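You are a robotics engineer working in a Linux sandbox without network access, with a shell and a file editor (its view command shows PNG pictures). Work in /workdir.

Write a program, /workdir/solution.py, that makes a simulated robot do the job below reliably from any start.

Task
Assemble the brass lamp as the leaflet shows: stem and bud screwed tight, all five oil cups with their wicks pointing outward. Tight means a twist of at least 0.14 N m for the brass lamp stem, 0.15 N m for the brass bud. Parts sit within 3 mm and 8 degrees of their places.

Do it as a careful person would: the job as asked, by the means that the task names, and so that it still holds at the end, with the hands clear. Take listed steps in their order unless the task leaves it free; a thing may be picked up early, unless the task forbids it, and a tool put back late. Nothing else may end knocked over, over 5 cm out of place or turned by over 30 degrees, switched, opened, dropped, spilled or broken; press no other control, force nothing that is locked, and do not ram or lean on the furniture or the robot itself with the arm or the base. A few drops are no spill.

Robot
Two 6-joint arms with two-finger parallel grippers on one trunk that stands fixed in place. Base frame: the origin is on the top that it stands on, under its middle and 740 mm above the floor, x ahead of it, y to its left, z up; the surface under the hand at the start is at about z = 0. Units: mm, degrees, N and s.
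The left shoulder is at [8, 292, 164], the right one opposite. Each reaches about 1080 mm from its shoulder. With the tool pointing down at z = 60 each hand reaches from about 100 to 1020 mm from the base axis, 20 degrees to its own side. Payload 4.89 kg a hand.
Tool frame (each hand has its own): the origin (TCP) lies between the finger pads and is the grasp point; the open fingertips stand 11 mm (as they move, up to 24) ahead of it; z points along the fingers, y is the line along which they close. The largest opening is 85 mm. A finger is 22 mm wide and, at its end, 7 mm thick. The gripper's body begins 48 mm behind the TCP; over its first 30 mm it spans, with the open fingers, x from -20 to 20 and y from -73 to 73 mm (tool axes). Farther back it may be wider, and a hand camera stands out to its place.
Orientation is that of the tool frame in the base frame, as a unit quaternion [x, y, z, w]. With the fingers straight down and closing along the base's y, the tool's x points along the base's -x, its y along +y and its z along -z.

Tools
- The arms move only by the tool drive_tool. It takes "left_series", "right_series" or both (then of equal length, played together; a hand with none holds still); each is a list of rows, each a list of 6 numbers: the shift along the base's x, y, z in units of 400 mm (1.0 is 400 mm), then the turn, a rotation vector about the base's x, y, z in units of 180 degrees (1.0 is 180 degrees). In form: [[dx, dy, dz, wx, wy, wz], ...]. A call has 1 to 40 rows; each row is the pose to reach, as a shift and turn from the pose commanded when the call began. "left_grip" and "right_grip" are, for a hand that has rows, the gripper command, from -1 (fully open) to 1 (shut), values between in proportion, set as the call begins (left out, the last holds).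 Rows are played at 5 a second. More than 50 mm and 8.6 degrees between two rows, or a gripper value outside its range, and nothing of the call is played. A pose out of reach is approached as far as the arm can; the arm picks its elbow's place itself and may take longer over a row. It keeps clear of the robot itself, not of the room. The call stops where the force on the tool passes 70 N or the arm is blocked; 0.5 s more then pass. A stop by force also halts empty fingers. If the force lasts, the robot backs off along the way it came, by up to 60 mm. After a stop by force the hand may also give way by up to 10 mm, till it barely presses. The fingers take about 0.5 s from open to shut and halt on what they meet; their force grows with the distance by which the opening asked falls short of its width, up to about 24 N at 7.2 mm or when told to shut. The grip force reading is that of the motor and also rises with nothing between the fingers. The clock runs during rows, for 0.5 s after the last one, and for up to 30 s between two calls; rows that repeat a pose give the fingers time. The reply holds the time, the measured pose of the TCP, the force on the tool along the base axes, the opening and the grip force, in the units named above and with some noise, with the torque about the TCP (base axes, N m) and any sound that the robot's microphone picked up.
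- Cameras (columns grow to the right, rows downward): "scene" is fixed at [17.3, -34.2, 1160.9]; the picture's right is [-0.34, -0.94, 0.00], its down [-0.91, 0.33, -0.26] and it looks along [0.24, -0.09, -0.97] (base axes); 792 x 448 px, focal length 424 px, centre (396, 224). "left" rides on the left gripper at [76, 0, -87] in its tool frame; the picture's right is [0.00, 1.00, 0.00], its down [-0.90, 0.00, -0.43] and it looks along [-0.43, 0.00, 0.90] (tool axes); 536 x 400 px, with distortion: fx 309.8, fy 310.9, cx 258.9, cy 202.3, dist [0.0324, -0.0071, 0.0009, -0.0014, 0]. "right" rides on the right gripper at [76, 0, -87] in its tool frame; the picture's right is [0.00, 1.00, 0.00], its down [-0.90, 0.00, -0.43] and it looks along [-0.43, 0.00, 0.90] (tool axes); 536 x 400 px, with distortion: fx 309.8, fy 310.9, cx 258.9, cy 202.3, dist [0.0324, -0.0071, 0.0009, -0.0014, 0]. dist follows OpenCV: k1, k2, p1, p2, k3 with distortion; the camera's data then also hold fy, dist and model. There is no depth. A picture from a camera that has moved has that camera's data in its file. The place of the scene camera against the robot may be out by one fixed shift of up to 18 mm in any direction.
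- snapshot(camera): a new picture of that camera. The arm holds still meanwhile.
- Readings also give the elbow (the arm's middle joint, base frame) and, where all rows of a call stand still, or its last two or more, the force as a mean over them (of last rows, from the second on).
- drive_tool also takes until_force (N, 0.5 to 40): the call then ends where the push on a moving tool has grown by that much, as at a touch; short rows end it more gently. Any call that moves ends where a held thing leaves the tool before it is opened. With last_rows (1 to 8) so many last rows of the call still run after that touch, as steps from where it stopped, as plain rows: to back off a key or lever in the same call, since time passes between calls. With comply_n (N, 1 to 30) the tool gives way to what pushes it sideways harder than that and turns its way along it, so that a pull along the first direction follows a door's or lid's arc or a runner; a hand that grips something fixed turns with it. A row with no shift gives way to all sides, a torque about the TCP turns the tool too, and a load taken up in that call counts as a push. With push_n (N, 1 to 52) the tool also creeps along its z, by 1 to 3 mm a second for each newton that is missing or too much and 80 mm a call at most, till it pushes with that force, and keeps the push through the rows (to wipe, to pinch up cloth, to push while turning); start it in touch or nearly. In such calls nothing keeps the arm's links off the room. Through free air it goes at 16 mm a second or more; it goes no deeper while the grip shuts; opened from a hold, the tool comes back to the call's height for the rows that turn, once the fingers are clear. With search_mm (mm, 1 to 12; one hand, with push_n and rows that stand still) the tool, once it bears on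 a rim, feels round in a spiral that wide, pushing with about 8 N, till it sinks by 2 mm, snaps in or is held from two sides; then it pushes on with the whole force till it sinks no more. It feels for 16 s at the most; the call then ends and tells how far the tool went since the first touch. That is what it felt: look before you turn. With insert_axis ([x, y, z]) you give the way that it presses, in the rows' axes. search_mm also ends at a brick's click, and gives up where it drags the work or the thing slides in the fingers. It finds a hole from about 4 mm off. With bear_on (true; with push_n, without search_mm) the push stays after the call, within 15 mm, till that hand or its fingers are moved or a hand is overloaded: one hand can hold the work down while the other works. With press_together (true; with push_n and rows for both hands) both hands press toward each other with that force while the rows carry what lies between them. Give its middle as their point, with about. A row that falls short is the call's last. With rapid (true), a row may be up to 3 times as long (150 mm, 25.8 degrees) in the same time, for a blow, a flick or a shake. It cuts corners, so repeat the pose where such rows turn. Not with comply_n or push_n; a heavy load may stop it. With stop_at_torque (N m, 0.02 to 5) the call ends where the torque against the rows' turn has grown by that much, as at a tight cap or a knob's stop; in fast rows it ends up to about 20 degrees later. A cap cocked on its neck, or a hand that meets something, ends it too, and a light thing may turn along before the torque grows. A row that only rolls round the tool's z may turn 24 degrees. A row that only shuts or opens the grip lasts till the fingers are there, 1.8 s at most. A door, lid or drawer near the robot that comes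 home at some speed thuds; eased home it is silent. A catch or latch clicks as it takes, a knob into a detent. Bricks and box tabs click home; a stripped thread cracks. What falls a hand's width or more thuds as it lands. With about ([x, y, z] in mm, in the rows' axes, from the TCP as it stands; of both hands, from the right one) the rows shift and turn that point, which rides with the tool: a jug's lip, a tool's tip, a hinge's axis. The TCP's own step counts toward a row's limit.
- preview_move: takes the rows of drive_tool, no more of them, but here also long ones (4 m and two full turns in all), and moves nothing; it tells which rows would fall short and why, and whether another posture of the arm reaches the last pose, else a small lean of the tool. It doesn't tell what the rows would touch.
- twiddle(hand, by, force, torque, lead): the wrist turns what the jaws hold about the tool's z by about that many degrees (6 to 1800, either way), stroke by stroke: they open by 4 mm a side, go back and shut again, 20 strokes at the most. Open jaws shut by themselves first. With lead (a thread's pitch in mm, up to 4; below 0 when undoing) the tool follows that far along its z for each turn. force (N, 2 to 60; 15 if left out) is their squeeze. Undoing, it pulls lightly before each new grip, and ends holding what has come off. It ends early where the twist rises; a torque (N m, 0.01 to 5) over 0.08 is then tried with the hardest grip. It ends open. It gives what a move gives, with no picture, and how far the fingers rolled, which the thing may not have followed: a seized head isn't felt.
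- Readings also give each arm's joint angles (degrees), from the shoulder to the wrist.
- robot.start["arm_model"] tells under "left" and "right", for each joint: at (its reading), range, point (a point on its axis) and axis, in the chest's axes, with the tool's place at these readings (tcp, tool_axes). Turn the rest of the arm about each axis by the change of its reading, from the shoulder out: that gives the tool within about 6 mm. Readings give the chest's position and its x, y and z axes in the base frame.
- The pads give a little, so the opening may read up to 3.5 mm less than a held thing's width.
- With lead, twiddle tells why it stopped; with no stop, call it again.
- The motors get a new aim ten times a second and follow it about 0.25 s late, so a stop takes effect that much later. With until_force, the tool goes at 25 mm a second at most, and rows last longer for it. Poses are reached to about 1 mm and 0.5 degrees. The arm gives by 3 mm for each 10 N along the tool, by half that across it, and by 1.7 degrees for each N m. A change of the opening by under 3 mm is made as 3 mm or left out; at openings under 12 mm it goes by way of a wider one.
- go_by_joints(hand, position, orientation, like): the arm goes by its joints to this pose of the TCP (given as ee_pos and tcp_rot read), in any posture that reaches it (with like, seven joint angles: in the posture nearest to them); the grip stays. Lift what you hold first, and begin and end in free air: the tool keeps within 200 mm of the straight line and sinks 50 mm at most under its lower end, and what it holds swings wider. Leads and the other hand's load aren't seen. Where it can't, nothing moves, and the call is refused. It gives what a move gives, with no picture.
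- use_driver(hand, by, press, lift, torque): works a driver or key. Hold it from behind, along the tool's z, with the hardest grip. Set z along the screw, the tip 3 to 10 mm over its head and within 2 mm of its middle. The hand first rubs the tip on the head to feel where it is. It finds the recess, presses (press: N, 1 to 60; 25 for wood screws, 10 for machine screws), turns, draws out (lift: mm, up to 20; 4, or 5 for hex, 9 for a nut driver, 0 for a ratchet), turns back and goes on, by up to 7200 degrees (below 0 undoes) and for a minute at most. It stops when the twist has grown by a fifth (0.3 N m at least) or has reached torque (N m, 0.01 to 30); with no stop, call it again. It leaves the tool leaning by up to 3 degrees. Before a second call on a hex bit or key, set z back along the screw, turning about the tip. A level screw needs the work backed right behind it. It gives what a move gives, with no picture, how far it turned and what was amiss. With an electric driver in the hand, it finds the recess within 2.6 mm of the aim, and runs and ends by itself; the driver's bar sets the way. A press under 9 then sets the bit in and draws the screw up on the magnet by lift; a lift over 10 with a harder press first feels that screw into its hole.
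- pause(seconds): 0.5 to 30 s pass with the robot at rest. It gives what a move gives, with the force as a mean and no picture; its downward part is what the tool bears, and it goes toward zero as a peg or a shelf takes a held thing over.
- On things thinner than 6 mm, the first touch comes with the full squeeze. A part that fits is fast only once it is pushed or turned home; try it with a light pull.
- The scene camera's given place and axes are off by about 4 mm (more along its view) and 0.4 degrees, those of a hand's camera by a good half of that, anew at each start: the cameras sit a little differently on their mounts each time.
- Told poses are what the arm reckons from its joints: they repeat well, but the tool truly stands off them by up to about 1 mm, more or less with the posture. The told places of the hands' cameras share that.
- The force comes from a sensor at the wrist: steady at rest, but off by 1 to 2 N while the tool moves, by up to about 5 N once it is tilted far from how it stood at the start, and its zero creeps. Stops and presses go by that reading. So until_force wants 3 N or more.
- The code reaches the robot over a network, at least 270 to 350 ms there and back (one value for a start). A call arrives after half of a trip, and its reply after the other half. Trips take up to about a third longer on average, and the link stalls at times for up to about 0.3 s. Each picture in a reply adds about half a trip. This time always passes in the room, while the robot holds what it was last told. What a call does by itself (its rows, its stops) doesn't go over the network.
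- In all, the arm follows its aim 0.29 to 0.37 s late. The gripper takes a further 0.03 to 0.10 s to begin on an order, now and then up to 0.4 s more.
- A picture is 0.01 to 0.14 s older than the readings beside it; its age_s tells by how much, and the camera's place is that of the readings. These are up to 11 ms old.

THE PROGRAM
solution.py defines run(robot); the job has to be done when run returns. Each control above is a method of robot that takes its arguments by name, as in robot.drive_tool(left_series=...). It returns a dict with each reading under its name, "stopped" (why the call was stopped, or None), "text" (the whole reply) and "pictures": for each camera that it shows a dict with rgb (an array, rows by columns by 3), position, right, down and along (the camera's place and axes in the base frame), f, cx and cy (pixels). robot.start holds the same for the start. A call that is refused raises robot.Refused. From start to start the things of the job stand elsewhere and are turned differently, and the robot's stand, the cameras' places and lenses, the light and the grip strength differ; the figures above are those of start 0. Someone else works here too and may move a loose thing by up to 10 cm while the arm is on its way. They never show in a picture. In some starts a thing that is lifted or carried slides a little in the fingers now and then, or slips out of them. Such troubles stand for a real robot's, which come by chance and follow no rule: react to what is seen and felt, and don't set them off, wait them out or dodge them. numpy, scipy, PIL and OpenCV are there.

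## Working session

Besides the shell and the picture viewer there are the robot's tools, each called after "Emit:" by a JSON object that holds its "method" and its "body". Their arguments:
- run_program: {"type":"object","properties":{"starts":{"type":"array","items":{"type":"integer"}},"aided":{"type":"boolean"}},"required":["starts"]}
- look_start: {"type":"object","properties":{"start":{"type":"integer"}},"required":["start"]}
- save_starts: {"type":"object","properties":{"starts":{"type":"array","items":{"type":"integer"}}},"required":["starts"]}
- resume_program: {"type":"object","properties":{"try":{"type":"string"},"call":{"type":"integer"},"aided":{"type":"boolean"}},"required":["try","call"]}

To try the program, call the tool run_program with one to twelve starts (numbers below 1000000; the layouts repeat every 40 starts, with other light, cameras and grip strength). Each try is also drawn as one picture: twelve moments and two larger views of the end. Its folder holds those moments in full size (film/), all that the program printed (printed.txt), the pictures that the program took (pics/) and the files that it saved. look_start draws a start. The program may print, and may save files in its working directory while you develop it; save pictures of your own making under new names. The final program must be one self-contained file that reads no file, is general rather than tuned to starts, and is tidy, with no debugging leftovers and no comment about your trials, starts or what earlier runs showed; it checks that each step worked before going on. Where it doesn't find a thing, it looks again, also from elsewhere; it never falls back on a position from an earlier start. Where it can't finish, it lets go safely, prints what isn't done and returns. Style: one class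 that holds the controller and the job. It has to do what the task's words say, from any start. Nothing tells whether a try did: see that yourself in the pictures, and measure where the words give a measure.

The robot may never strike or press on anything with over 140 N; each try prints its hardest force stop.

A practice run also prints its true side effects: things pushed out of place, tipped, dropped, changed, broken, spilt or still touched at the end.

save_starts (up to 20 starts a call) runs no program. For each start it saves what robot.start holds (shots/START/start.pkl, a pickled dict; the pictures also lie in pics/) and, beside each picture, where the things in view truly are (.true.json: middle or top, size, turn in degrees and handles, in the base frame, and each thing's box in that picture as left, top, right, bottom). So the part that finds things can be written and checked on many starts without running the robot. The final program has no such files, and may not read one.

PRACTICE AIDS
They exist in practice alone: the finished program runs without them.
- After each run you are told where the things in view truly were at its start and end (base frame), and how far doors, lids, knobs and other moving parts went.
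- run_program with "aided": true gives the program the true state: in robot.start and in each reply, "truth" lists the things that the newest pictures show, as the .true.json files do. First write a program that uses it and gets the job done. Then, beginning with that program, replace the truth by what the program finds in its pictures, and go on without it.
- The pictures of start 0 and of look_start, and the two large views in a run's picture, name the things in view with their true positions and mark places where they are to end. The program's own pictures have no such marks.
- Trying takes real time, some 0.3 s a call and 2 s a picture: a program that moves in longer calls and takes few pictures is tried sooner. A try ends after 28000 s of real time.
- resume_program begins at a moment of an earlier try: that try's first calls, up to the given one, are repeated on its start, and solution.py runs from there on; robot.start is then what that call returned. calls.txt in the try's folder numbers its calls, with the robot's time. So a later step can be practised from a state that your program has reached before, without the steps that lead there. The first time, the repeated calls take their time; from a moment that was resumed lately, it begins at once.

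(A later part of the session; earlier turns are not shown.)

```bash
cd /workdir && wc -l src/*.py && cat src/a_geometry.py src/b_shapes.py; tail -5 /tmp/mon.txt
```

```text
  207 src/a_geometry.py
  138 src/b_shapes.py
  407 src/c_vision.py
  258 src/d_motion.py
  446 src/e_job.py
 1456 total
"""Assembles the brass lamp: stem, bracket, bud and five oil cups.

Poses are 4x4 matrices in the base frame; lengths are in mm and angles in degrees.
"""
import functools
import itertools
from types import SimpleNamespace

import cv2
import numpy as np
from scipy import ndimage, sparse
from scipy.spatial.transform import Rotation

X, Y, Z = np.eye(3)
HANDS = ("left", "right")
OTHER = {"left": "right", "right": "left"}


# ---------------------------------------------------------------- poses

def shift(*offset):
    pose = np.eye(4)
    pose[:3, 3] = np.hstack(offset)
    return pose


def turn(axis, angle=1.0):
    pose = np.eye(4)
    pose[:3, :3] = cv2.Rodrigues(np.radians(angle) * np.asarray(axis, float))[0]
    return pose


def invert(pose):
    return np.linalg.inv(pose)


def carry(pose, points):
    """Points moved by a pose, or by each of a stack of poses."""
    points = np.asarray(points, float)
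    if pose.ndim == 2:
        return points @ pose[:3, :3].T + pose[:3, 3]
    return points @ pose[:, :3, :3].transpose(0, 2, 1) + pose[:, None, :3, 3]


def length(vectors):
    return np.sqrt((np.asarray(vectors, float) ** 2).sum(-1))


def unit(vectors):
    return vectors / np.maximum(length(vectors), 1e-9)[..., None]


def rotation_between(start, end):
    """The rotation vector, in base axes, that turns one pose into another."""
    return Rotation.from_matrix(end[:3, :3] @ start[:3, :3].T).as_rotvec(degrees=True)


def heading(vector):
    return np.degrees(np.arctan2(vector[1], vector[0]))


def level(angle):
    return np.array([np.cos(np.radians(angle)), np.sin(np.radians(angle)), 0.0])


def wrap(angle, period=360.0):
    return (angle + period / 2) % period - period / 2


def lean(pose):
    """The angle between a pose's z and the vertical."""
    return np.degrees(np.arccos(np.clip(pose[..., 2, 2], -1, 1)))


def blend(start, end, share):
    """The pose part of the way along the straight move between two poses."""
    pose = turn(rotation_between(start, end), share) @ start
    pose[:3, 3] = start[:3, 3] + share * (end[:3, 3] - start[:3, 3])
    return pose


def grid(*axes):
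    return np.stack(np.meshgrid(*axes, indexing="ij"), -1).reshape(-1, len(axes))


def resample(path, step):
    path = np.asarray(path, float)
    pieces = [np.linspace(a, b, max(int(np.ceil(length(b - a) / step)), 1), endpoint=False) for a, b in zip(path, path[1:])]
    return np.vstack(pieces + [path[-1:]])


DOWN = np.diag([-1.0, 1.0, -1.0, 1.0])


# ---------------------------------------------------------------- the arms

UPPER_ARM, FOREARM, WRIST, TOOL = 425.0, 392.0, 100.0, 242.0
SHOULDER_OFFSET, FOREARM_OFFSET, WRIST_OFFSET = 138.0, 7.0, 134.0
JOINT_RANGE = np.array([[-165, 165], [-90, 107], [14, 158], [-60, 268], [15, 165], [-170, 170]])


def arm_points(arm, joints):
    """The joints' places and the tool's pose for each row of six joint angles."""
    swing, shoulder, elbow, pitch, yaw, roll = np.radians(np.atleast_2d(joints)).T[:, :, None]
    ahead = np.cos(swing) * X + arm.side * np.sin(swing) * Y
    aside = arm.side * np.cross(Z, ahead)
    slope = shoulder + elbow - pitch
    wrist_axis = np.cos(slope) * ahead - np.sin(slope) * Z
    tool_z = np.cos(yaw) * aside - np.sin(yaw) * (np.sin(slope) * ahead + np.cos(slope) * Z)
    tool_x = -np.cos(roll) * wrist_axis - arm.side * np.sin(roll) * np.cross(tool_z, wrist_axis)
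    upper = UPPER_ARM * (np.sin(shoulder) * ahead + np.cos(shoulder) * Z)
    fore = FOREARM * (np.sin(shoulder + elbow) * ahead + np.cos(shoulder + elbow) * Z)
    at = SimpleNamespace(aside=aside, wrist_axis=wrist_axis, tool_z=tool_z)
    at.base = arm.base + 0 * ahead
    at.shoulder = at.base + SHOULDER_OFFSET * aside
    at.upper_end = at.shoulder + upper
    at.elbow = at.base + upper + FOREARM_OFFSET * aside
    at.fore_end = at.elbow + fore
    at.wrist = at.base + upper + fore + WRIST_OFFSET * aside
    at.flange = at.wrist + WRIST * wrist_axis
    at.tool = np.tile(np.eye(4), (len(ahead), 1, 1))
    at.tool[:, :3] = np.stack([tool_x, np.cross(tool_z, tool_x), tool_z, at.flange + TOOL * tool_z], -1)
    return at


def arm_joints(arm, tools):
    """The joint angles, elbow up, for each tool pose, and whether the arm reaches it."""
    tools = np.asarray(tools).reshape(-1, 4, 4)
    tool_x, tool_z = tools[:, :3, 0], tools[:, :3, 2]
    flange = tools[:, :3, 3] - TOOL * tool_z - arm.base
    radius = length(flange[:, :2])
    swing = arm.side * np.arctan2(flange[:, 1], flange[:, 0]) - np.arcsin(np.minimum(WRIST_OFFSET / radius, 1))
    ahead = np.cos(swing)[:, None] * X + arm.side * np.sin(swing)[:, None] * Y
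    yaw = np.arccos(np.clip((tool_z * arm.side * np.cross(Z, ahead)).sum(1), -1, 1))
    slope = np.arctan2(-(tool_z * ahead).sum(1), -tool_z[:, 2])
    wrist_axis = np.cos(slope)[:, None] * ahead - np.sin(slope)[:, None] * Z
    wrist = flange - WRIST * wrist_axis
    out, up = (wrist * ahead).sum(1), wrist[:, 2]
    bend = (out ** 2 + up ** 2 - UPPER_ARM ** 2 - FOREARM ** 2) / (2 * UPPER_ARM * FOREARM)
    elbow = np.arccos(np.clip(bend, -1, 1))
    shoulder = np.arctan2(out, up) - np.arctan2(FOREARM * np.sin(elbow), UPPER_ARM + FOREARM * np.cos(elbow))
    roll = arm.side * np.arctan2(-(np.cross(wrist_axis, tool_x) * tool_z).sum(1), -(wrist_axis * tool_x).sum(1))
    joints = np.degrees(np.stack([swing, shoulder, elbow, shoulder + elbow - slope, yaw, roll], 1))
    joints[:, 0] = wrap(joints[:, 0])
    within = ((joints > JOINT_RANGE[:, 0]) & (joints < JOINT_RANGE[:, 1])).all(1)
    return joints, within & (radius > WRIST_OFFSET + 25)


def arm_links(at):
    """The links as capsules (end, end, radius), from the base out to the gripper's body."""
    return [(at.base - 170 * Z, at.base - 130 * Z, 74), (at.base - 100 * Z, at.base + 20 * Z, 60),
            (at.base + 38 * at.aside, at.shoulder + 20 * at.aside, 60), (at.shoulder, at.upper_end, 50),
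            (at.elbow + 20 * at.aside, at.upper_end + 9 * at.aside, 55), (at.elbow, at.fore_end, 40),
            (at.fore_end - 20 * at.aside, at.wrist, 42), (at.wrist - 20 * at.wrist_axis, at.flange, 42),
            (at.flange - 20 * at.tool_z, at.flange + (TOOL - 100) * at.tool_z, 42)]


def capsule_distance(points, start, end, radius):
    line = end - start
    share = np.clip(((points - start) * line).sum(-1) / (line * line).sum(-1), 0, 1)
    return length(points - start - share[..., None] * line) - radius


def box_distance(points, low, high):
    beyond = np.maximum(np.asarray(low) - points, points - np.asarray(high))
    return length(np.maximum(beyond, 0)) + np.minimum(beyond.max(-1), 0)


MAST = [(np.array([0.0, 0, 0]), np.array([0.0, 0, 60]), 48),
        (np.array([-90.0, 0, 120]), np.array([30.0, 0, 125]), 28),
        (np.array([-15.0, 0, 125]), np.array([-140.0, 0, 1000]), 22),
        (np.array([-140.0, 0, 1050]), np.array([30.0, 0, 1100]), 90)]


# ---------------------------------------------------------------- the gripper

FULL_OPENING = 85.0


def fingertip(opening):
    """How far the fingertips stand ahead of the TCP."""
    return np.interp(opening, [0, 26, 42, 60, 72, 85], [24.0, 23.6, 22.1, 18.6, 15.3, 10.9])


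def finger_blocks(opening):
    """The corners of convex blocks that make up the two fingers, in the tool frame."""
    tip, half = fingertip(opening), opening / 2
    sections = [(tip, 7, half, half + 7), (tip - 4, 11, half, half + 7), (tip - 8, 11, half, half + 10),
                (tip - 24, 11, half, half + 14), (tip - 38, 14, half, half + 22),
                (tip - 48, 19, half + 2, half + 31), (-62, 20, 14, 63 + 0.12 * opening)]
    rings = [[(sx * x, y, z) for sx in (-1, 1) for y in (inner, outer)] for z, x, inner, outer in sections]
    return [np.array(near + far) * (1, side, 1) for side in (-1, 1) for near, far in zip(rings, rings[1:])]


@functools.cache
def gripper_points(opening):
    """Points on the fingers, the body and the camera, in the tool frame."""
    points = []
    for block in finger_blocks(opening):
        step = 6 if block[0, 2] > 0 else 13
        for ring in np.linspace(block[:4], block[4:], int((block[0, 2] - block[4, 2]) / step) + 1, endpoint=False):
            points.append(resample(ring[[0, 1, 3, 2, 0]], step + 2)[:-1])
    points.append(grid((-20, 0, 20), (-28, -14, 0, 14, 28), (-48,)))
    points.append(grid((-20, 0, 20), (-70, -45, 45, 70), (-80,)))
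    points.append([(x, y, z) for x, z in ((52, -92), (76, -80), (100, -69), (112, -95), (90, -125), (60, -135))
                   for y in (-24, 0, 24)])
    return np.vstack(points)
# ---------------------------------------------------------------- the shapes of things
# A part's z runs up its axis from its lowest point; a cup's spout and one arm of the bracket point along x.
# The lamp, as far as it is built, is one thing: its kind is a tuple of places, each (kind of part, socket).

BRASS, WOOD, WHITE = 0.53, 0.2, 0.0
SEAT_HEIGHTS = {"foot": 0.0, "stem": 36.0, "bracket": 121.0, "bud": 147.0, "cup": 130.0}
SOCKET_CIRCLE = 68.0
BOARD_SIZE, BOARD_TOP = (280, 240), 20.0
LEAFLET_SIZE, LEAFLET_DEPTH = (326, 420), 193.0
LEAFLET_FACE = turn(Y, -54) @ shift(LEAFLET_SIZE[0] / 2, 0, 0)
PROFILES = {
    "foot": [(0, 0), (74, 0), (74, 4.4), (73, 6.4), (71, 7.6), (66, 8), (64.5, 10.3), (61, 13), (50, 19.4), (34, 22.5), (32, 27),
             (19, 32.5), (19, 36), (4, 36), (4, 46), (3, 47), (0, 47)],
    "stem": [(0, 0), (16, 0), (16, 5), (12, 9.2), (12, 14), (8, 19), (8, 26.3), (13, 30.2), (8, 34.5), (9, 42.5), (14.7, 49.5),
             (14.7, 73.5), (9.4, 77.8), (14, 81.4), (14, 85), (4.9, 85), (4.9, 109.8), (4, 110.4), (4, 119.2), (3, 120.8),
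             (0, 120.8)],
    "hub": [(5.3, 13), (5.3, 0), (15, 0), (15, 10), (14.8, 24.3), (14.1, 26), (5.3, 26), (5.3, 13)],
    "socket": [(0, 3), (2.8, 3.4), (8.4, 8.3), (8.4, 20), (4.2, 20), (4.2, 9), (0, 9)],
    "arm": [(13, 0, 6.1), (26, 0, 8.7), (42, 0, 4.5), (53, 0, 5.9), (61.3, 0, 12)],
    "bud": [(0, 0), (12, 0), (12, 3.1), (8.8, 6.3), (8.9, 9.1), (13.2, 15), (13.1, 25.6), (8.4, 34.4), (3.8, 40), (1.2, 45.6),
            (0, 45.6)],
    "cup": [(0, 0), (3, 0), (3.9, 1), (3.9, 11.2), (8, 11.2), (16.2, 14.5), (20, 18.7), (21.1, 29.2), (19.4, 29.2),
            (18.4, 20.3), (12, 16), (0, 15)],
    "spout": [(0, 9), (8, 6.8), (16, 4.3), (24, 1.4), (32, 0)],
    "wick": [(-7.9, 3.8, 17.9), (11.2, -0.1, 20.2), (31.1, 0, 32.4)],
}
RADII = {"arm": 2.75, "wick": 1.65}
SPINS = {"cup": 360, "bracket": 72}


def lathe(profile, swell=lambda radius, height, angle: 0):
    """A surface of revolution, as rings of points."""
    radius, height = resample(profile, 4).T[:, :, None]
    angle = np.linspace(-np.pi, np.pi, 4 * int(radius.max() ** 0.5 * 3.4), endpoint=False)
    radius = radius + swell(radius, height, angle)
    return np.stack(np.broadcast_arrays(radius * np.cos(angle), radius * np.sin(angle), height), -1)


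def rod(path, radius):
    """A round rod along a path, as rings of points."""
    path = resample(path, 3)
    across = unit(np.cross(Y, np.gradient(path, axis=0)))
    angle = np.linspace(0, 2 * np.pi, 16, endpoint=False)[:, None]
    rings = path[:, None] + radius * (np.cos(angle) * across[:, None] + np.sin(angle) * Y)
    return np.concatenate([0 * rings[:1] + path[0], rings, 0 * rings[:1] + path[-1]])


def slab(width, depth, thickness):
    outline = resample(np.array([(1, -1), (1, 1), (-1, 1), (-1, -1), (1, -1)]) * (width / 2, depth / 2), 8)[:-1]
    return np.array([np.insert(outline * scale, 2, z, axis=1) for scale, z in ((0, 0), (1, 0), (1, thickness), (0, thickness))])


def spout(radius, height, angle):
    return np.interp(np.degrees(np.abs(angle)), *np.transpose(PROFILES["spout"])) \
        * np.clip((height - 19) / 10.2, 0, 1) * np.clip((radius - 12) / 6, 0, 1)


def mesh_edges(rings, colour):
    """Each edge of a mesh as a row: middle, direction, the normals of its two faces, colour."""
    beside = np.roll(rings, -1, 1)
    normals = unit(np.cross(beside[:-1] - rings[1:], beside[1:] - rings[:-1]))
    groups = [(rings[1:-1], beside[1:-1], normals[:-1], normals[1:]), (rings[:-1], rings[1:], np.roll(normals, 1, 1), normals)]
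    return np.vstack([np.concatenate([(a + b) / 2, b - a, first, second, 0 * a[..., :1] + colour], -1).reshape(-1, 13)
                      for a, b, first, second in groups])


def mesh_skin(rings, step):
    """Points that cover a mesh."""
    rings = np.concatenate([rings, rings[:, :1]], 1)
    around = int(length(np.diff(rings, axis=1)).max() / step + 1) * (rings.shape[1] - 1)
    bands = np.vstack([np.linspace(a, b, int(length(b - a).max() / step) + 2) for a, b in zip(rings, rings[1:])])
    return ndimage.zoom(bands, (1, around / rings.shape[1], 1), order=1).reshape(-1, 3)


def distances_from(solid):
    """For each cell of a block, how many cells away the nearest solid one is."""
    nearest = ndimage.distance_transform_edt(~solid, return_distances=False, return_indices=True)
    return np.sqrt(sum((found - own).astype(np.float32) ** 2 for found, own in zip(nearest, np.indices(solid.shape, np.int32, True))))


def make_shape(meshes, step, spin):
    """Edges, surface points and a distance table of a thing that looks alike after a turn by spin."""
    skin = np.vstack([mesh_skin(rings, step) for rings, _ in meshes])
    edges = np.vstack([mesh_edges(rings, colour) for rings, colour in meshes])
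    cell, corner = 1.4 * step, skin.min(0) - 30
    solid = np.zeros(np.ceil((skin.max(0) + 30 - corner) / cell).astype(int), bool)
    solid[tuple(np.round((skin - corner) / cell).astype(int).T)] = True
    table = distances_from(ndimage.binary_fill_holes(solid)) * cell
    middle = np.array([0, 0, skin[:, 2].max() / 2])
    return SimpleNamespace(
        skin=skin, step=step, edges=edges, table=table.astype(np.float16), cell=cell, corner=corner, spin=spin,
        middle=middle, size=length(skin - middle).max(), colour=meshes[0][1],
        points=skin[np.unique(np.round(skin / 4).astype(int) @ (1, 1 << 12, 1 << 24), return_index=True)[1]])


def seat_of(kind, socket):
    """The pose of a part in the lamp's frame."""
    return turn(Z, 72 * socket) @ shift(SOCKET_CIRCLE * (kind == "cup"), 0, SEAT_HEIGHTS[kind])


def meshes_of(kind):
    if isinstance(kind, tuple):
        return [(carry(seat_of(*place), rings), colour) for place in kind for rings, colour in meshes_of(place[0])]
    if kind == "cup":
        return [(lathe(PROFILES["cup"], spout), BRASS), (rod(PROFILES["wick"], RADII["wick"]), WHITE)]
    if kind == "bracket":
        arm = [rod(PROFILES["arm"], RADII["arm"]), lathe(PROFILES["socket"]) + SOCKET_CIRCLE * X]
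        return [(lathe(PROFILES["hub"]), BRASS)] + [(carry(turn(Z, 72 * k), rings), BRASS) for k in range(5) for rings in arm]
    if kind == "board":
        return [(slab(*BOARD_SIZE, BOARD_TOP), WOOD)]
    if kind == "leaflet":
        return [(carry(LEAFLET_FACE, slab(*LEAFLET_SIZE, 1)), WHITE)]
    return [(lathe(PROFILES[kind]), BRASS)]


@functools.lru_cache(9)
def shape_of(kind):
    if isinstance(kind, tuple):
        return make_shape(meshes_of(kind), 1.2, max(SPINS.get(part, 0) for part, _ in kind))
    return make_shape(meshes_of(kind), {"bracket": 0.8, "board": 2.0, "leaflet": 4.0}.get(kind, 0.6), SPINS.get(kind, 0))


def make_thing(kind, pose):
    return SimpleNamespace(kind=kind, pose=pose, shape=shape_of(kind))


def middle_of(thing):
    return carry(thing.pose, thing.shape.middle)


def thing_distance(thing, points):
    """The distance from points to a thing."""
    shape = thing.shape
    cells = (carry(invert(thing.pose), points) - shape.corner) / shape.cell
    nearest = np.clip(cells, 0, np.array(shape.table.shape) - 1)
    distance = shape.table[tuple(np.moveaxis(np.round(nearest).astype(int), -1, 0))].astype(float)
    beyond = length(cells - nearest) * shape.cell
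    return np.sqrt(distance ** 2 + beyond * (beyond + 1.7 * np.minimum(distance, 35)))
Mem:            3984         345        3650          13         210        3638
0.12 0.10 0.11 2/126 3924
10:12:49
Mem:            3984         326        3687          13         188        3658
0.07 0.09 0.11 2/126 3946
```

```bash
cd /workdir && cat src/c_vision.py
```

```text
# ---------------------------------------------------------------- pictures

FAR = 1e4


def camera_pose(picture):
    pose = shift(picture["position"])
    pose[:3, :3] = Rotation.from_matrix(np.stack([picture[axis] for axis in ("right", "down", "along")], 1)).as_matrix()
    return pose


def grown(image, pixels):
    return cv2.dilate(image.astype(np.uint8) if image.dtype == bool else image, np.ones((2 * pixels + 1,) * 2, np.uint8))


def make_view(picture, pose, slack):
    """A picture without lens distortion and colour cast; its camera's pose may be out by the slack."""
    lens = np.array([[picture["f"], 0, picture["cx"]], [0, picture.get("fy", picture["f"]), picture["cy"]], [0, 0, 1]])
    rgb = cv2.undistort(np.asarray(picture["rgb"], np.float32), lens, np.array(picture.get("dist", [0.0] * 5)))
    rgb = cv2.GaussianBlur(rgb, (0, 0), 0.6) + 4
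    greys = rgb[(rgb.min(2) > 0.78 * rgb.max(2)) & (rgb.min(2) > 50) & (rgb.max(2) < 235)]
    glare = (rgb[..., 0] > 245) & (rgb[..., 1] > 235)
    if len(greys):
        rgb /= np.median(greys / greys.mean(1, keepdims=True), 0)
    yellow = (rgb[..., 1] - rgb[..., 2]) / (rgb[..., 0] + 8)
    hidden = np.ones(yellow.shape, np.uint8)
    hidden[9:-9, 12:-12] = 0
    return SimpleNamespace(pose=pose, slack=slack, lens=lens, rgb=rgb, yellow=yellow, hidden=hidden, maps=[],
                           brassy=grown((yellow > 0.33) | glare, 2), nearest=np.full(yellow.shape, FAR, np.float32))


def altered(record, **changes):
    return SimpleNamespace(**{**vars(record), **changes})


def project(view, points):
    """The pixels and the depths of points in a view."""
    local = carry(invert(view.pose), points)
    depth = np.maximum(local[..., 2], 1e-3)
    return np.clip(local[..., :2] / depth[..., None], -9, 9) * np.diag(view.lens)[:2] + view.lens[:2, 2], depth


def pixel_values(image, pixels, outside=0):
    index = np.round(pixels).astype(int)
    within = np.clip(index, 0, np.array(image.shape[1::-1]) - 1)
    return np.where((index == within).all(-1), image[within[..., 1], within[..., 0]], outside)


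def shows(view, points):
    """Which points a view would show, as far as it is known what stands in the way."""
    pixels, depth = project(view, points)
    return (pixel_values(view.hidden, pixels, 1) == 0) & (depth > 30) & (depth < pixel_values(view.nearest, pixels) + 2)


def hide(view, blocks):
    """Marks the pixels behind convex blocks as hidden."""
    mask = np.zeros_like(view.hidden)
    for block in blocks:
        pixels, depth = project(view, block)
        if (depth > 15).sum() > 2:
            cv2.fillConvexPoly(mask, cv2.convexHull(np.round(pixels[depth > 15]).astype(np.int32)), 1)
    view.hidden |= grown(mask, 3)


def depth_map(view, thing):
    """The depth of a thing in squares of some pixels, drawn back by one square, and the squares' size."""
    pixels, depth = project(view, carry(thing.pose, thing.shape.skin))
    square = max(1.3 * thing.shape.step * view.lens[0, 0] / max(depth.min(), 0.5 * np.median(depth), 60), 1)
    size = np.ceil(np.array(view.hidden.shape) / square).astype(int) + 1
    cells = np.round(pixels / square).astype(int)
    within = (cells[:, 0] >= 0) & (cells[:, 0] < size[1]) & (cells[:, 1] >= 0) & (cells[:, 1] < size[0])
    nearest = np.full(size.prod(), FAR, np.float32)
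    np.minimum.at(nearest, cells[within] @ (1, size[1]), depth[within].astype(np.float32))
    return grown(nearest.reshape(size), 1), square


def visible_edges(view, thing):
    """The rows of a thing's edges that show in a view, with a last column that marks those on an outline."""
    edges = thing.shape.edges
    sight = carry(invert(thing.pose), view.pose[:3, 3]) - edges[:, :3]
    first, second = (edges[:, 6:9] * sight).sum(1) > 0, (edges[:, 9:12] * sight).sum(1) > 0
    crease = first & ((edges[:, 6:9] * edges[:, 9:12]).sum(1) < 0.75)
    edges = np.column_stack([edges, first != second])[(first != second) | crease]
    points = carry(thing.pose, edges[:, :3])
    shown = shows(view, points)
    if thing.shape.colour == BRASS:
        (pixels, depth), (nearest, square) = project(view, points), depth_map(view, thing)
        shown &= depth < pixel_values(nearest, pixels / square) + 0.6
    return edges[shown]


def screened(view, known):
    """A view that knows how deep the known things lie and leaves the brass edges among them aside."""
    view = altered(view, maps=[], nearest=view.nearest.copy(), brass_known=np.zeros(view.hidden.shape, bool))
    known = [thing for thing in known if shows(view, carry(thing.pose, thing.shape.points[::7])).any()]
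    for thing in known:
        nearest, square = depth_map(view, thing)
        nearest = cv2.warpAffine(nearest, square * np.eye(2, 3), view.hidden.shape[::-1], flags=cv2.INTER_NEAREST)
        view.nearest = np.minimum(view.nearest, nearest)
        view.brass_known |= (nearest < FAR) & (thing.shape.colour != WOOD)
    lines = np.zeros_like(view.hidden)
    for thing in known:
        if thing.shape.colour == BRASS:
            edges = visible_edges(view, thing)
            ends = [project(view, carry(thing.pose, edges[:, :3] + side * edges[:, 3:6]))[0] for side in (-0.5, 0.5)]
            cv2.polylines(lines, np.round(np.stack(ends, 1)).astype(np.int32), False, 1, 3)
    view.hidden = view.hidden | lines
    return view


# ---------------------------------------------------------------- fitting edges

def clearness(contrast, fading):
    """How much an edge counts: most where the yellow fades across it as it should."""
    contrast = np.maximum(contrast - 0.5, 0)
    return contrast / (contrast + 4) * np.clip(0.55 + 8 * fading, 0.15, 1)


def seek_edges(view, thing, edges, reach):
    """Looks across each of a thing's edges for one in the picture.

    Gives the edges' places, the directions of the search, how far along them the picture's edges lie, how
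    clear those are, the edges' lengths as seen and the size of a pixel there.
    """
    points = carry(thing.pose, edges[:, :3])
    along, outward = edges[:, 3:6] @ thing.pose[:3, :3].T, (edges[:, 6:9] + edges[:, 9:12]) @ thing.pose[:3, :3].T
    across = np.cross(along, unit(points - view.pose[:3, 3]))
    lengths = length(across)
    across = unit(across) * np.where((across * outward).sum(1) < 0, -1, 1)[:, None]
    pixels = project(view, points)[0]
    tangent = unit(project(view, points + 0.1 * along)[0] - pixels)
    normal = tangent[:, ::-1] * (1, -1)
    scale = ((project(view, points + 0.1 * across)[0] - pixels) * normal).sum(1) * 10
    normal, scale = normal * np.sign(scale)[:, None], np.maximum(np.abs(scale), 1e-3)
    reach = max(reach, 1.2 / np.median(scale))
    half = int(2 * reach * np.median(scale)) + 5
    steps = np.arange(-half, half + 1) / 2
    grid = (pixels[:, None, None] + steps[:, None, None] * normal[:, None, None]
            + np.array([-1.5, 0, 1.5])[:, None] * tangent[:, None, None]).astype(np.float32)
    rgb, yellow = (cv2.remap(image, grid.reshape(len(grid), -1, 2), None, cv2.INTER_LINEAR).reshape(*grid.shape[:3], -1)
                   for image in (view.rgb, view.yellow))
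    strength = length((rgb[:, 2:] - rgb[:, :-2]).mean(2))
    askew = length(rgb[:, 1:-1, 2] - rgb[:, 1:-1, 0]) / 3
    fading = (yellow[:, :-2] - yellow[:, 2:]).mean((2, 3)) * (np.where(edges[:, 12] == WHITE, -1, 1) * edges[:, 13])[:, None]
    clear = clearness(strength - 1.5 * askew - ndimage.minimum_filter1d(strength, 11), fading)
    before, peak, after = strength[:, :-2], strength[:, 1:-1], strength[:, 2:]
    offsets = (steps[2:-2] + 0.25 * (after - before) / np.maximum(2 * peak - before - after, 1e-3)) / scale[:, None]
    clear = clear[:, 1:-1] * (peak >= before) * (peak > after) * (pixel_values(view.hidden, grid[:, 2:-2, 1], 1) == 0)
    best = np.arange(len(points)), (clear * np.exp(-(offsets / reach) ** 2)).argmax(1)
    offset, clear = np.clip(offsets[best], -2 * reach, 2 * reach), clear[best]
    return SimpleNamespace(points=points, across=across, offset=offset, lengths=lengths,
                           weight=lengths * clear / (1 + (2.5 * offset / reach) ** 2) ** 2 / reach ** 2,
                           agreed=lengths @ (clear * np.exp(-(offset / np.maximum(0.8, 1 / scale)) ** 2)))


def brass_share(thing, views):
    """How much of a part's outline is filled with brass or its glare."""
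    points = carry(thing.pose, thing.shape.points)
    filled = np.hstack([pixel_values(view.brassy, project(view, points[shows(view, points)])[0]) for view in views])
    return (filled.sum() + 1) / (len(filled) + 1)


def small_move(twist, about):
    return shift(about + twist[3:]) @ turn(twist[:3]) @ shift(-about)


FREE = (30, 30, 30, 30, 30, 30)
UPRIGHT = (0.2, 0.2, 30, 30, 30, 30)


def fit(thing, views, doubt=FREE, reaches=(3, 2, 1.5, 1, 1, 1), expected=None, mount=None):
    """The thing moved so that its edges lie on those in the views, with the quality and the evidence of that fit.

    Doubt tells how far its pose may be from the expected one, as three angles and three lengths; mount, if
    given, tells the same of the camera's seat on the hand.
    """
    thing, views = make_thing(thing.kind, thing.pose), [altered(view) for view in views]
    stiffness = np.hstack([doubt, mount or [1e-3] * 6] + [[view.slack] * 3 for view in views]) ** -2.0
    moved = np.zeros(len(stiffness))
    if expected is not None:
        moved[:6] = *rotation_between(expected, thing.pose), *(middle_of(thing) - carry(expected, thing.shape.middle))
    for count, reach in enumerate(reaches):
        if count % 2 == 0:
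            shown = [visible_edges(view, thing) for view in views]
        matrix, vector, agreed, extent = np.diag(stiffness), -stiffness * moved, 0, 1e-6
        for k, (view, edges) in enumerate(zip(views, shown)):
            if len(edges):
                found = seek_edges(view, thing, edges, reach)
                slopes = np.zeros((len(edges), len(moved)))
                slopes[:, :3] = np.radians(np.cross(found.points - middle_of(thing), found.across))
                slopes[:, 3:6], slopes[:, 12 + 3 * k:15 + 3 * k] = found.across, -found.across
                slopes[:, 6:9] = np.radians(np.cross(found.across, found.points - view.pose[:3, 3])) @ view.pose[:3, :3]
                slopes[:, 9:12] = -found.across @ view.pose[:3, :3]
                matrix += slopes.T @ (slopes * found.weight[:, None])
                vector += slopes.T @ (found.weight * found.offset)
                agreed, extent = agreed + found.agreed, extent + found.lengths.sum()
        step = np.linalg.solve(matrix, vector)
        moved += step
        thing.pose = small_move(step[:6], middle_of(thing)) @ thing.pose
        for view, offset in zip(views, step[12:].reshape(-1, 3)):
            view.pose = shift(offset) @ view.pose @ small_move(step[6:12], np.zeros(3))
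    thing.quality = agreed / extent * (brass_share(thing, views) if thing.shape.colour == BRASS else 1)
    thing.evidence = (thing.quality - 0.16) * extent / len(views) - (stiffness * moved ** 2)[:6].sum() / 4
    thing.mount_error, thing.views = small_move(moved[6:12], np.zeros(3)), views
    return thing


# ---------------------------------------------------------------- recognising parts

def all_directions(count):
    height, angle = np.linspace(1, -1, count), np.arange(count) * np.pi * (3 - 5 ** 0.5)
    return np.stack([np.sqrt(1 - height ** 2) * np.cos(angle), np.sqrt(1 - height ** 2) * np.sin(angle), height], 1)


def tipped_to(direction):
    """The shortest turn that takes z into a direction."""
    return turn(unit(np.cross(Z, direction) + 1e-6 * X), np.degrees(np.arccos(np.clip(direction[2], -1, 1))))


SIGHTS, BALL = all_directions(300), all_directions(20)
SAMPLES, CHANCE = 90, 0.3


@functools.cache
def attitudes(kind):
    """The ways a part may lie, each with its middle above the origin and its lowest point at height 0."""
    shape = shape_of(kind)
    counts = {"cup": (160, 20), "bracket": (300, 9), "stem": (600, 1), "bud": (300, 1)}
    count, spins = counts.get(kind, (1, max(shape.spin // 6, 1)))
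    poses = np.array([tipped_to(direction) @ turn(Z, shape.spin * k / spins) @ shift(-shape.middle)
                      for direction in all_directions(count) for k in range(spins)])
    poses[:, 2, 3] = -(poses[:, 2, :3] @ shape.points.T).min(1)
    return poses


@functools.lru_cache(1500)
def aspect(kind, sight):
    """Edges, spread evenly, that show from one of the SIGHTS, each with the length it stands for."""
    thing = make_thing(kind, np.eye(4))
    view = SimpleNamespace(pose=shift(thing.shape.middle + max(220, 2.5 * thing.shape.size) * SIGHTS[sight]) @ tipped_to(-SIGHTS[sight]),
                           lens=np.array([[300.0, 0, 150], [0, 300, 150], [0, 0, 1]]),
                           hidden=np.zeros((300, 300)), nearest=np.full((300, 300), FAR))
    edges = visible_edges(view, thing)
    along = np.cumsum(length(np.cross(edges[:, 3:6], SIGHTS[sight])))
    share = along[-1] / SAMPLES
    return np.column_stack([edges[np.searchsorted(along, (np.arange(SAMPLES) + 0.5) * share)], np.full(SAMPLES, share)])


def edge_maps(view):
    """How clear the edges of a view are: as outlines that face 16 ways, and as creases that face 8 ways."""
    if not view.maps:
        colour, yellow = (np.stack([cv2.Sobel(image, cv2.CV_32F, *order, scale=1 / 8) for order in ((1, 0), (0, 1))], -1)
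                          for image in (view.rgb, view.yellow))
        normals = np.array([level(22.5 * k)[:2] for k in range(8)], np.float32)
        strength = [np.linalg.norm(colour @ normal, axis=-1) for normal in normals]
        contrast = [strength[k] - strength[k - 4] + grown(-strength[k], 2) for k in range(8)]
        view.maps += [np.where(view.hidden, CHANCE, clearness(contrast[k], side * (yellow @ normals[k]))).astype(np.float32)
                      for side in (-1, 1, 0) for k in range(8)]
    return view.maps


def match(view, kind, poses, shifts, cell):
    """The evidence in a view for each pose of a part under each move in the picture, and the move of each shift."""
    middles = carry(poses, [shape_of(kind).middle])[:, 0]
    sights = np.einsum("hji,hj->hi", poses[:, :3, :3], view.pose[:3, 3] - middles)
    centre, depth = project(view, middles.mean(0))
    pitch = max(cell * view.lens[0, 0] / depth, 1.5)

    def in_cells(pixels):
        return np.clip(np.round((pixels - centre) / pitch), -70, 70).astype(int)

    moves = in_cells(project(view, middles.mean(0) + shifts)[0])
    low, span = moves.min(0), np.ptp(moves, axis=0) + 1
    side = 140 + span.max()
    entries, weights = [], []
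    for first in range(0, len(poses), 500):
        edges = np.array([aspect(kind, sight) for sight in (sights[first:first + 500] @ SIGHTS.T).argmax(1)])
        pixels, ahead, beside = (project(view, carry(poses[first:first + 500], edges[..., :3] + 0.1 * offset))[0]
                                 for offset in (0, edges[..., 3:6], edges[..., 6:9] + edges[..., 9:12]))
        normal = (ahead - pixels)[..., ::-1] * (1, -1)
        normal *= np.where((((beside - pixels) * normal).sum(-1) > 0) == (edges[..., 12] != WHITE), 1, -1)[..., None]
        facing = np.round(np.arctan2(normal[..., 1], normal[..., 0]) * 8 / np.pi).astype(int) % 16
        facing = np.where(edges[..., 13] > 0, facing, 16 + facing % 8)
        entries.append(facing * side ** 2 + (in_cells(pixels) + 70) @ (1, side))
        weights.append(edges[..., 14].astype(np.float32))
    used, column = np.unique(np.vstack(entries), return_inverse=True)
    picks = sparse.csc_matrix((np.vstack(weights).ravel(), (np.arange(column.size) // SAMPLES, column.ravel())))
    to_picture = np.column_stack([pitch * np.eye(2), centre + (low - 70) * pitch])
    unblocked = view.nearest > depth - shape_of(kind).size
    lattice = [cv2.warpAffine(unblocked * ((grown(image, int(0.55 * pitch)) + grown(image, int(1.1 * pitch))) / 2 - CHANCE),
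                              to_picture, (side, side), flags=cv2.INTER_NEAREST | cv2.WARP_INVERSE_MAP)
               for image in edge_maps(view)]
    windows = np.lib.stride_tricks.sliding_window_view(np.array(lattice), span[::-1], (1, 2))
    scores = 0
    for first in range(0, len(used), 3000):
        patches = windows[np.unravel_index(used[first:first + 3000], (len(lattice), side, side))]
        scores += picks[:, first:first + 3000] @ patches.reshape(len(patches), -1)
    return scores, (moves - low) @ (1, span[0])


def search(kind, views, poses, shifts, cell, tries, doubt=FREE, expected=None):
    """The best fit that comes of the most promising among the poses and shifts."""
    shape = shape_of(kind)
    matches = [match(view, kind, poses, shifts, cell) for view in views]
    poses, best = poses.copy(), np.zeros(len(poses))
    for rows in np.array_split(np.arange(len(poses)), len(poses) // 200 + 1):
        scores = sum(table[rows][:, moves] for table, moves in matches)
        poses[rows, :3, 3] += shifts[scores.argmax(1)]
        best[rows] = scores.max(1)
    poses = poses[np.argsort(-best)]
    marks = carry(poses, [shape.middle + 25 * offset for offset in (Z, -Z, X * (shape.spin > 0))])
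    fits = [] if expected is None else [fit(make_thing(kind, expected), views, doubt)]
    while len(fits) < tries and len(poses):
        fits.append(fit(make_thing(kind, poses[0]), views, doubt, cell * np.array([1.6, 1.3, 1, 0.8, 0.6, 0.5]), expected))
        apart = length(marks - marks[0]).max(1) > 3 * cell
        poses, marks = poses[apart], marks[apart]
    fits.sort(key=lambda thing: -thing.evidence)
    fits += [fit(thing, views, doubt, expected=expected) for thing in fits[:1 + tries // 4]]
    return max(fits, key=lambda thing: thing.evidence)


def recognise(kind, views, spot, span, floors):
    """The best fit of a part that lies anyhow within a span of a spot, with its lowest point between two heights."""
    cell = max(shape_of(kind).size / 16, 2.0)
    sideways, half = np.arange(-span, span + cell / 2, cell), np.ptp(floors) / 2
    shifts = grid(sideways, sideways, np.linspace(-half, half, int(half / cell * 1.4) + 2))
    best = search(kind, views, shift(spot[:2], np.mean(floors)) @ attitudes(kind), shifts, cell, 10)
    if lean(best.pose) < 4:
        standing = invert(tipped_to(best.pose[:3, 2])) @ shift(-middle_of(best)) @ best.pose
        standing = fit(make_thing(kind, shift(middle_of(best)) @ standing), views, UPRIGHT, (1.5, 1, 1, 1))
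        if standing.evidence > 0.85 * best.evidence:
            return standing
    return best


def find_lamp(kind, views, spot, span):
    """The best fit of the lamp, standing on the table within a span of a spot."""
    sideways = np.arange(-span, span + 1, 5)
    return search(kind, views, shift(spot[:2], 0) @ attitudes(kind), grid(sideways, sideways, [0]), 5, 3, (0.1, 0.1, 30, 30, 30, 0.5))


def track(thing, views, doubt, tries=6):
    """The best fit of a part that is about where it was; doubt is three angles and three lengths."""
    twists = np.random.default_rng(0).normal(size=(200 * tries, 6)) * doubt * np.linspace(0, 1.3, 200 * tries)[:, None] ** 0.5
    poses = np.array([small_move(twist, middle_of(thing)) @ thing.pose for twist in twists])
    cell = max(thing.shape.size / 30, 1.5)
    shifts = grid(*[np.array([-2, -1, 0, 1, 2]) * min(cell, spread / 2) for spread in doubt[3:]])
    return search(thing.kind, views, poses, shifts, cell, tries, doubt, thing.pose)


# ---------------------------------------------------------------- looking the table over

def find_flat(kind, views, count):
    """The boards or the leaflet: where their outline runs between their own colour and another."""
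    if kind == "board":
        images = [np.clip(1.5 - np.abs(view.yellow - WOOD) / 0.08, 0, 1) for view in views]
        frame, sizes, yaws = shift(0, 0, BOARD_TOP), BOARD_SIZE, np.arange(0, 180, 7.5)
    else:
        images = [2.5 * np.log(view.rgb[..., 2] + 10) * (view.yellow < 0.1) for view in views]
        frame, sizes, yaws = LEAFLET_FACE, LEAFLET_SIZE, np.arange(-30, 31, 5)
    square = resample([(1, -1), (1, 1), (-1, 1), (-1, -1), (1, -1)], 0.3)[:-1]
    rings = carry(frame, np.insert([square * (np.array(sizes) / 2 + margin) for margin in (-16, 16)], 2, 0, axis=2))
    poses = np.array([shift(x, y, 0) @ turn(Z, yaw) for x, y, yaw in grid(np.arange(100, 700, 20), np.arange(-640, 650, 20), yaws)])
    inner, outer = carry(poses, rings[0]), carry(poses, rings[1])
    contrast, seen = 0, 0.5
    for view, image in zip(views, images):
        inside, outside = (pixel_values(np.where(view.hidden | (image == 0) * (kind != "board"), np.nan, image), project(view, points)[0], np.nan)
                           for points in (inner, outer))
        contrast, seen = contrast + np.nan_to_num(np.clip(inside - outside, -1, 1)), seen + np.isfinite(inside - outside)
    scores, found = (contrast / seen).mean(1), []
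    while len(found) < count and scores.max() > 0.2:
        pose = poses[scores.argmax()]
        found.append(fit(make_thing(kind, pose), views, (0.1, 0.1, 9, 30, 30, 0.3), (20, 20, 14, 14, 9, 9, 5, 5, 3, 3)))
        scores[length(poses[:, :3, 3] - pose[:3, 3]) < 220] = 0
    return found


def brass_spots(views, lamp):
    """The places on the table or the lamp where several views show brass that nothing known explains, largest first."""
    layers = [(np.arange(-150, 800, 6), np.arange(-800, 800, 6), (10, 20, 30, 42))]
    if lamp and len(lamp.kind) > 1:
        layers.append((*(lamp.pose[:2, 3:] + np.arange(-96, 97, 6)), (125, 140, 155, 170)))
    spots = []
    for axes in layers:
        cells, yes, no = grid(*axes), 0, 0
        for view in views:
            pixels = project(view, cells)[0]
            seen = shows(view, cells) & (pixel_values(grown(view.brass_known, 5), pixels) == 0)
            yes = yes + (seen & (pixel_values(grown(view.yellow > 0.36, 1), pixels) > 0))
            no = no + (seen & (pixel_values(view.brassy, pixels) == 0))
        filled = ((yes >= 2) & (no <= yes / 4)).reshape(*map(len, axes))
        labels, count = ndimage.label(ndimage.binary_dilation(filled, np.ones((3, 3, 7))))
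        spots += [cells[filled.ravel()][labels[filled] == label] for label in range(1, count + 1)]
    return [points.mean(0) for points in sorted(spots, key=len, reverse=True) if len(points) >= 5]


def best_views(views, spot):
    """Up to three views that show a spot well, from sides that differ."""
    probe, chosen = spot + 20 * BALL + 10 * Z, []
    rated = [(shows(view, probe).mean(), view.pose[:3, 3] - spot, view) for view in views]
    rated = [[share / length(sight), unit(sight), view] for share, sight, view in rated if share > 0.5]
    while rated and len(chosen) < 3:
        _, sight, view = rated.pop(int(np.argmax([entry[0] for entry in rated])))
        chosen.append(view)
        for entry in rated:
            entry[0] *= min(length(entry[1] - sight) + 0.3, 1)
    return chosen
```

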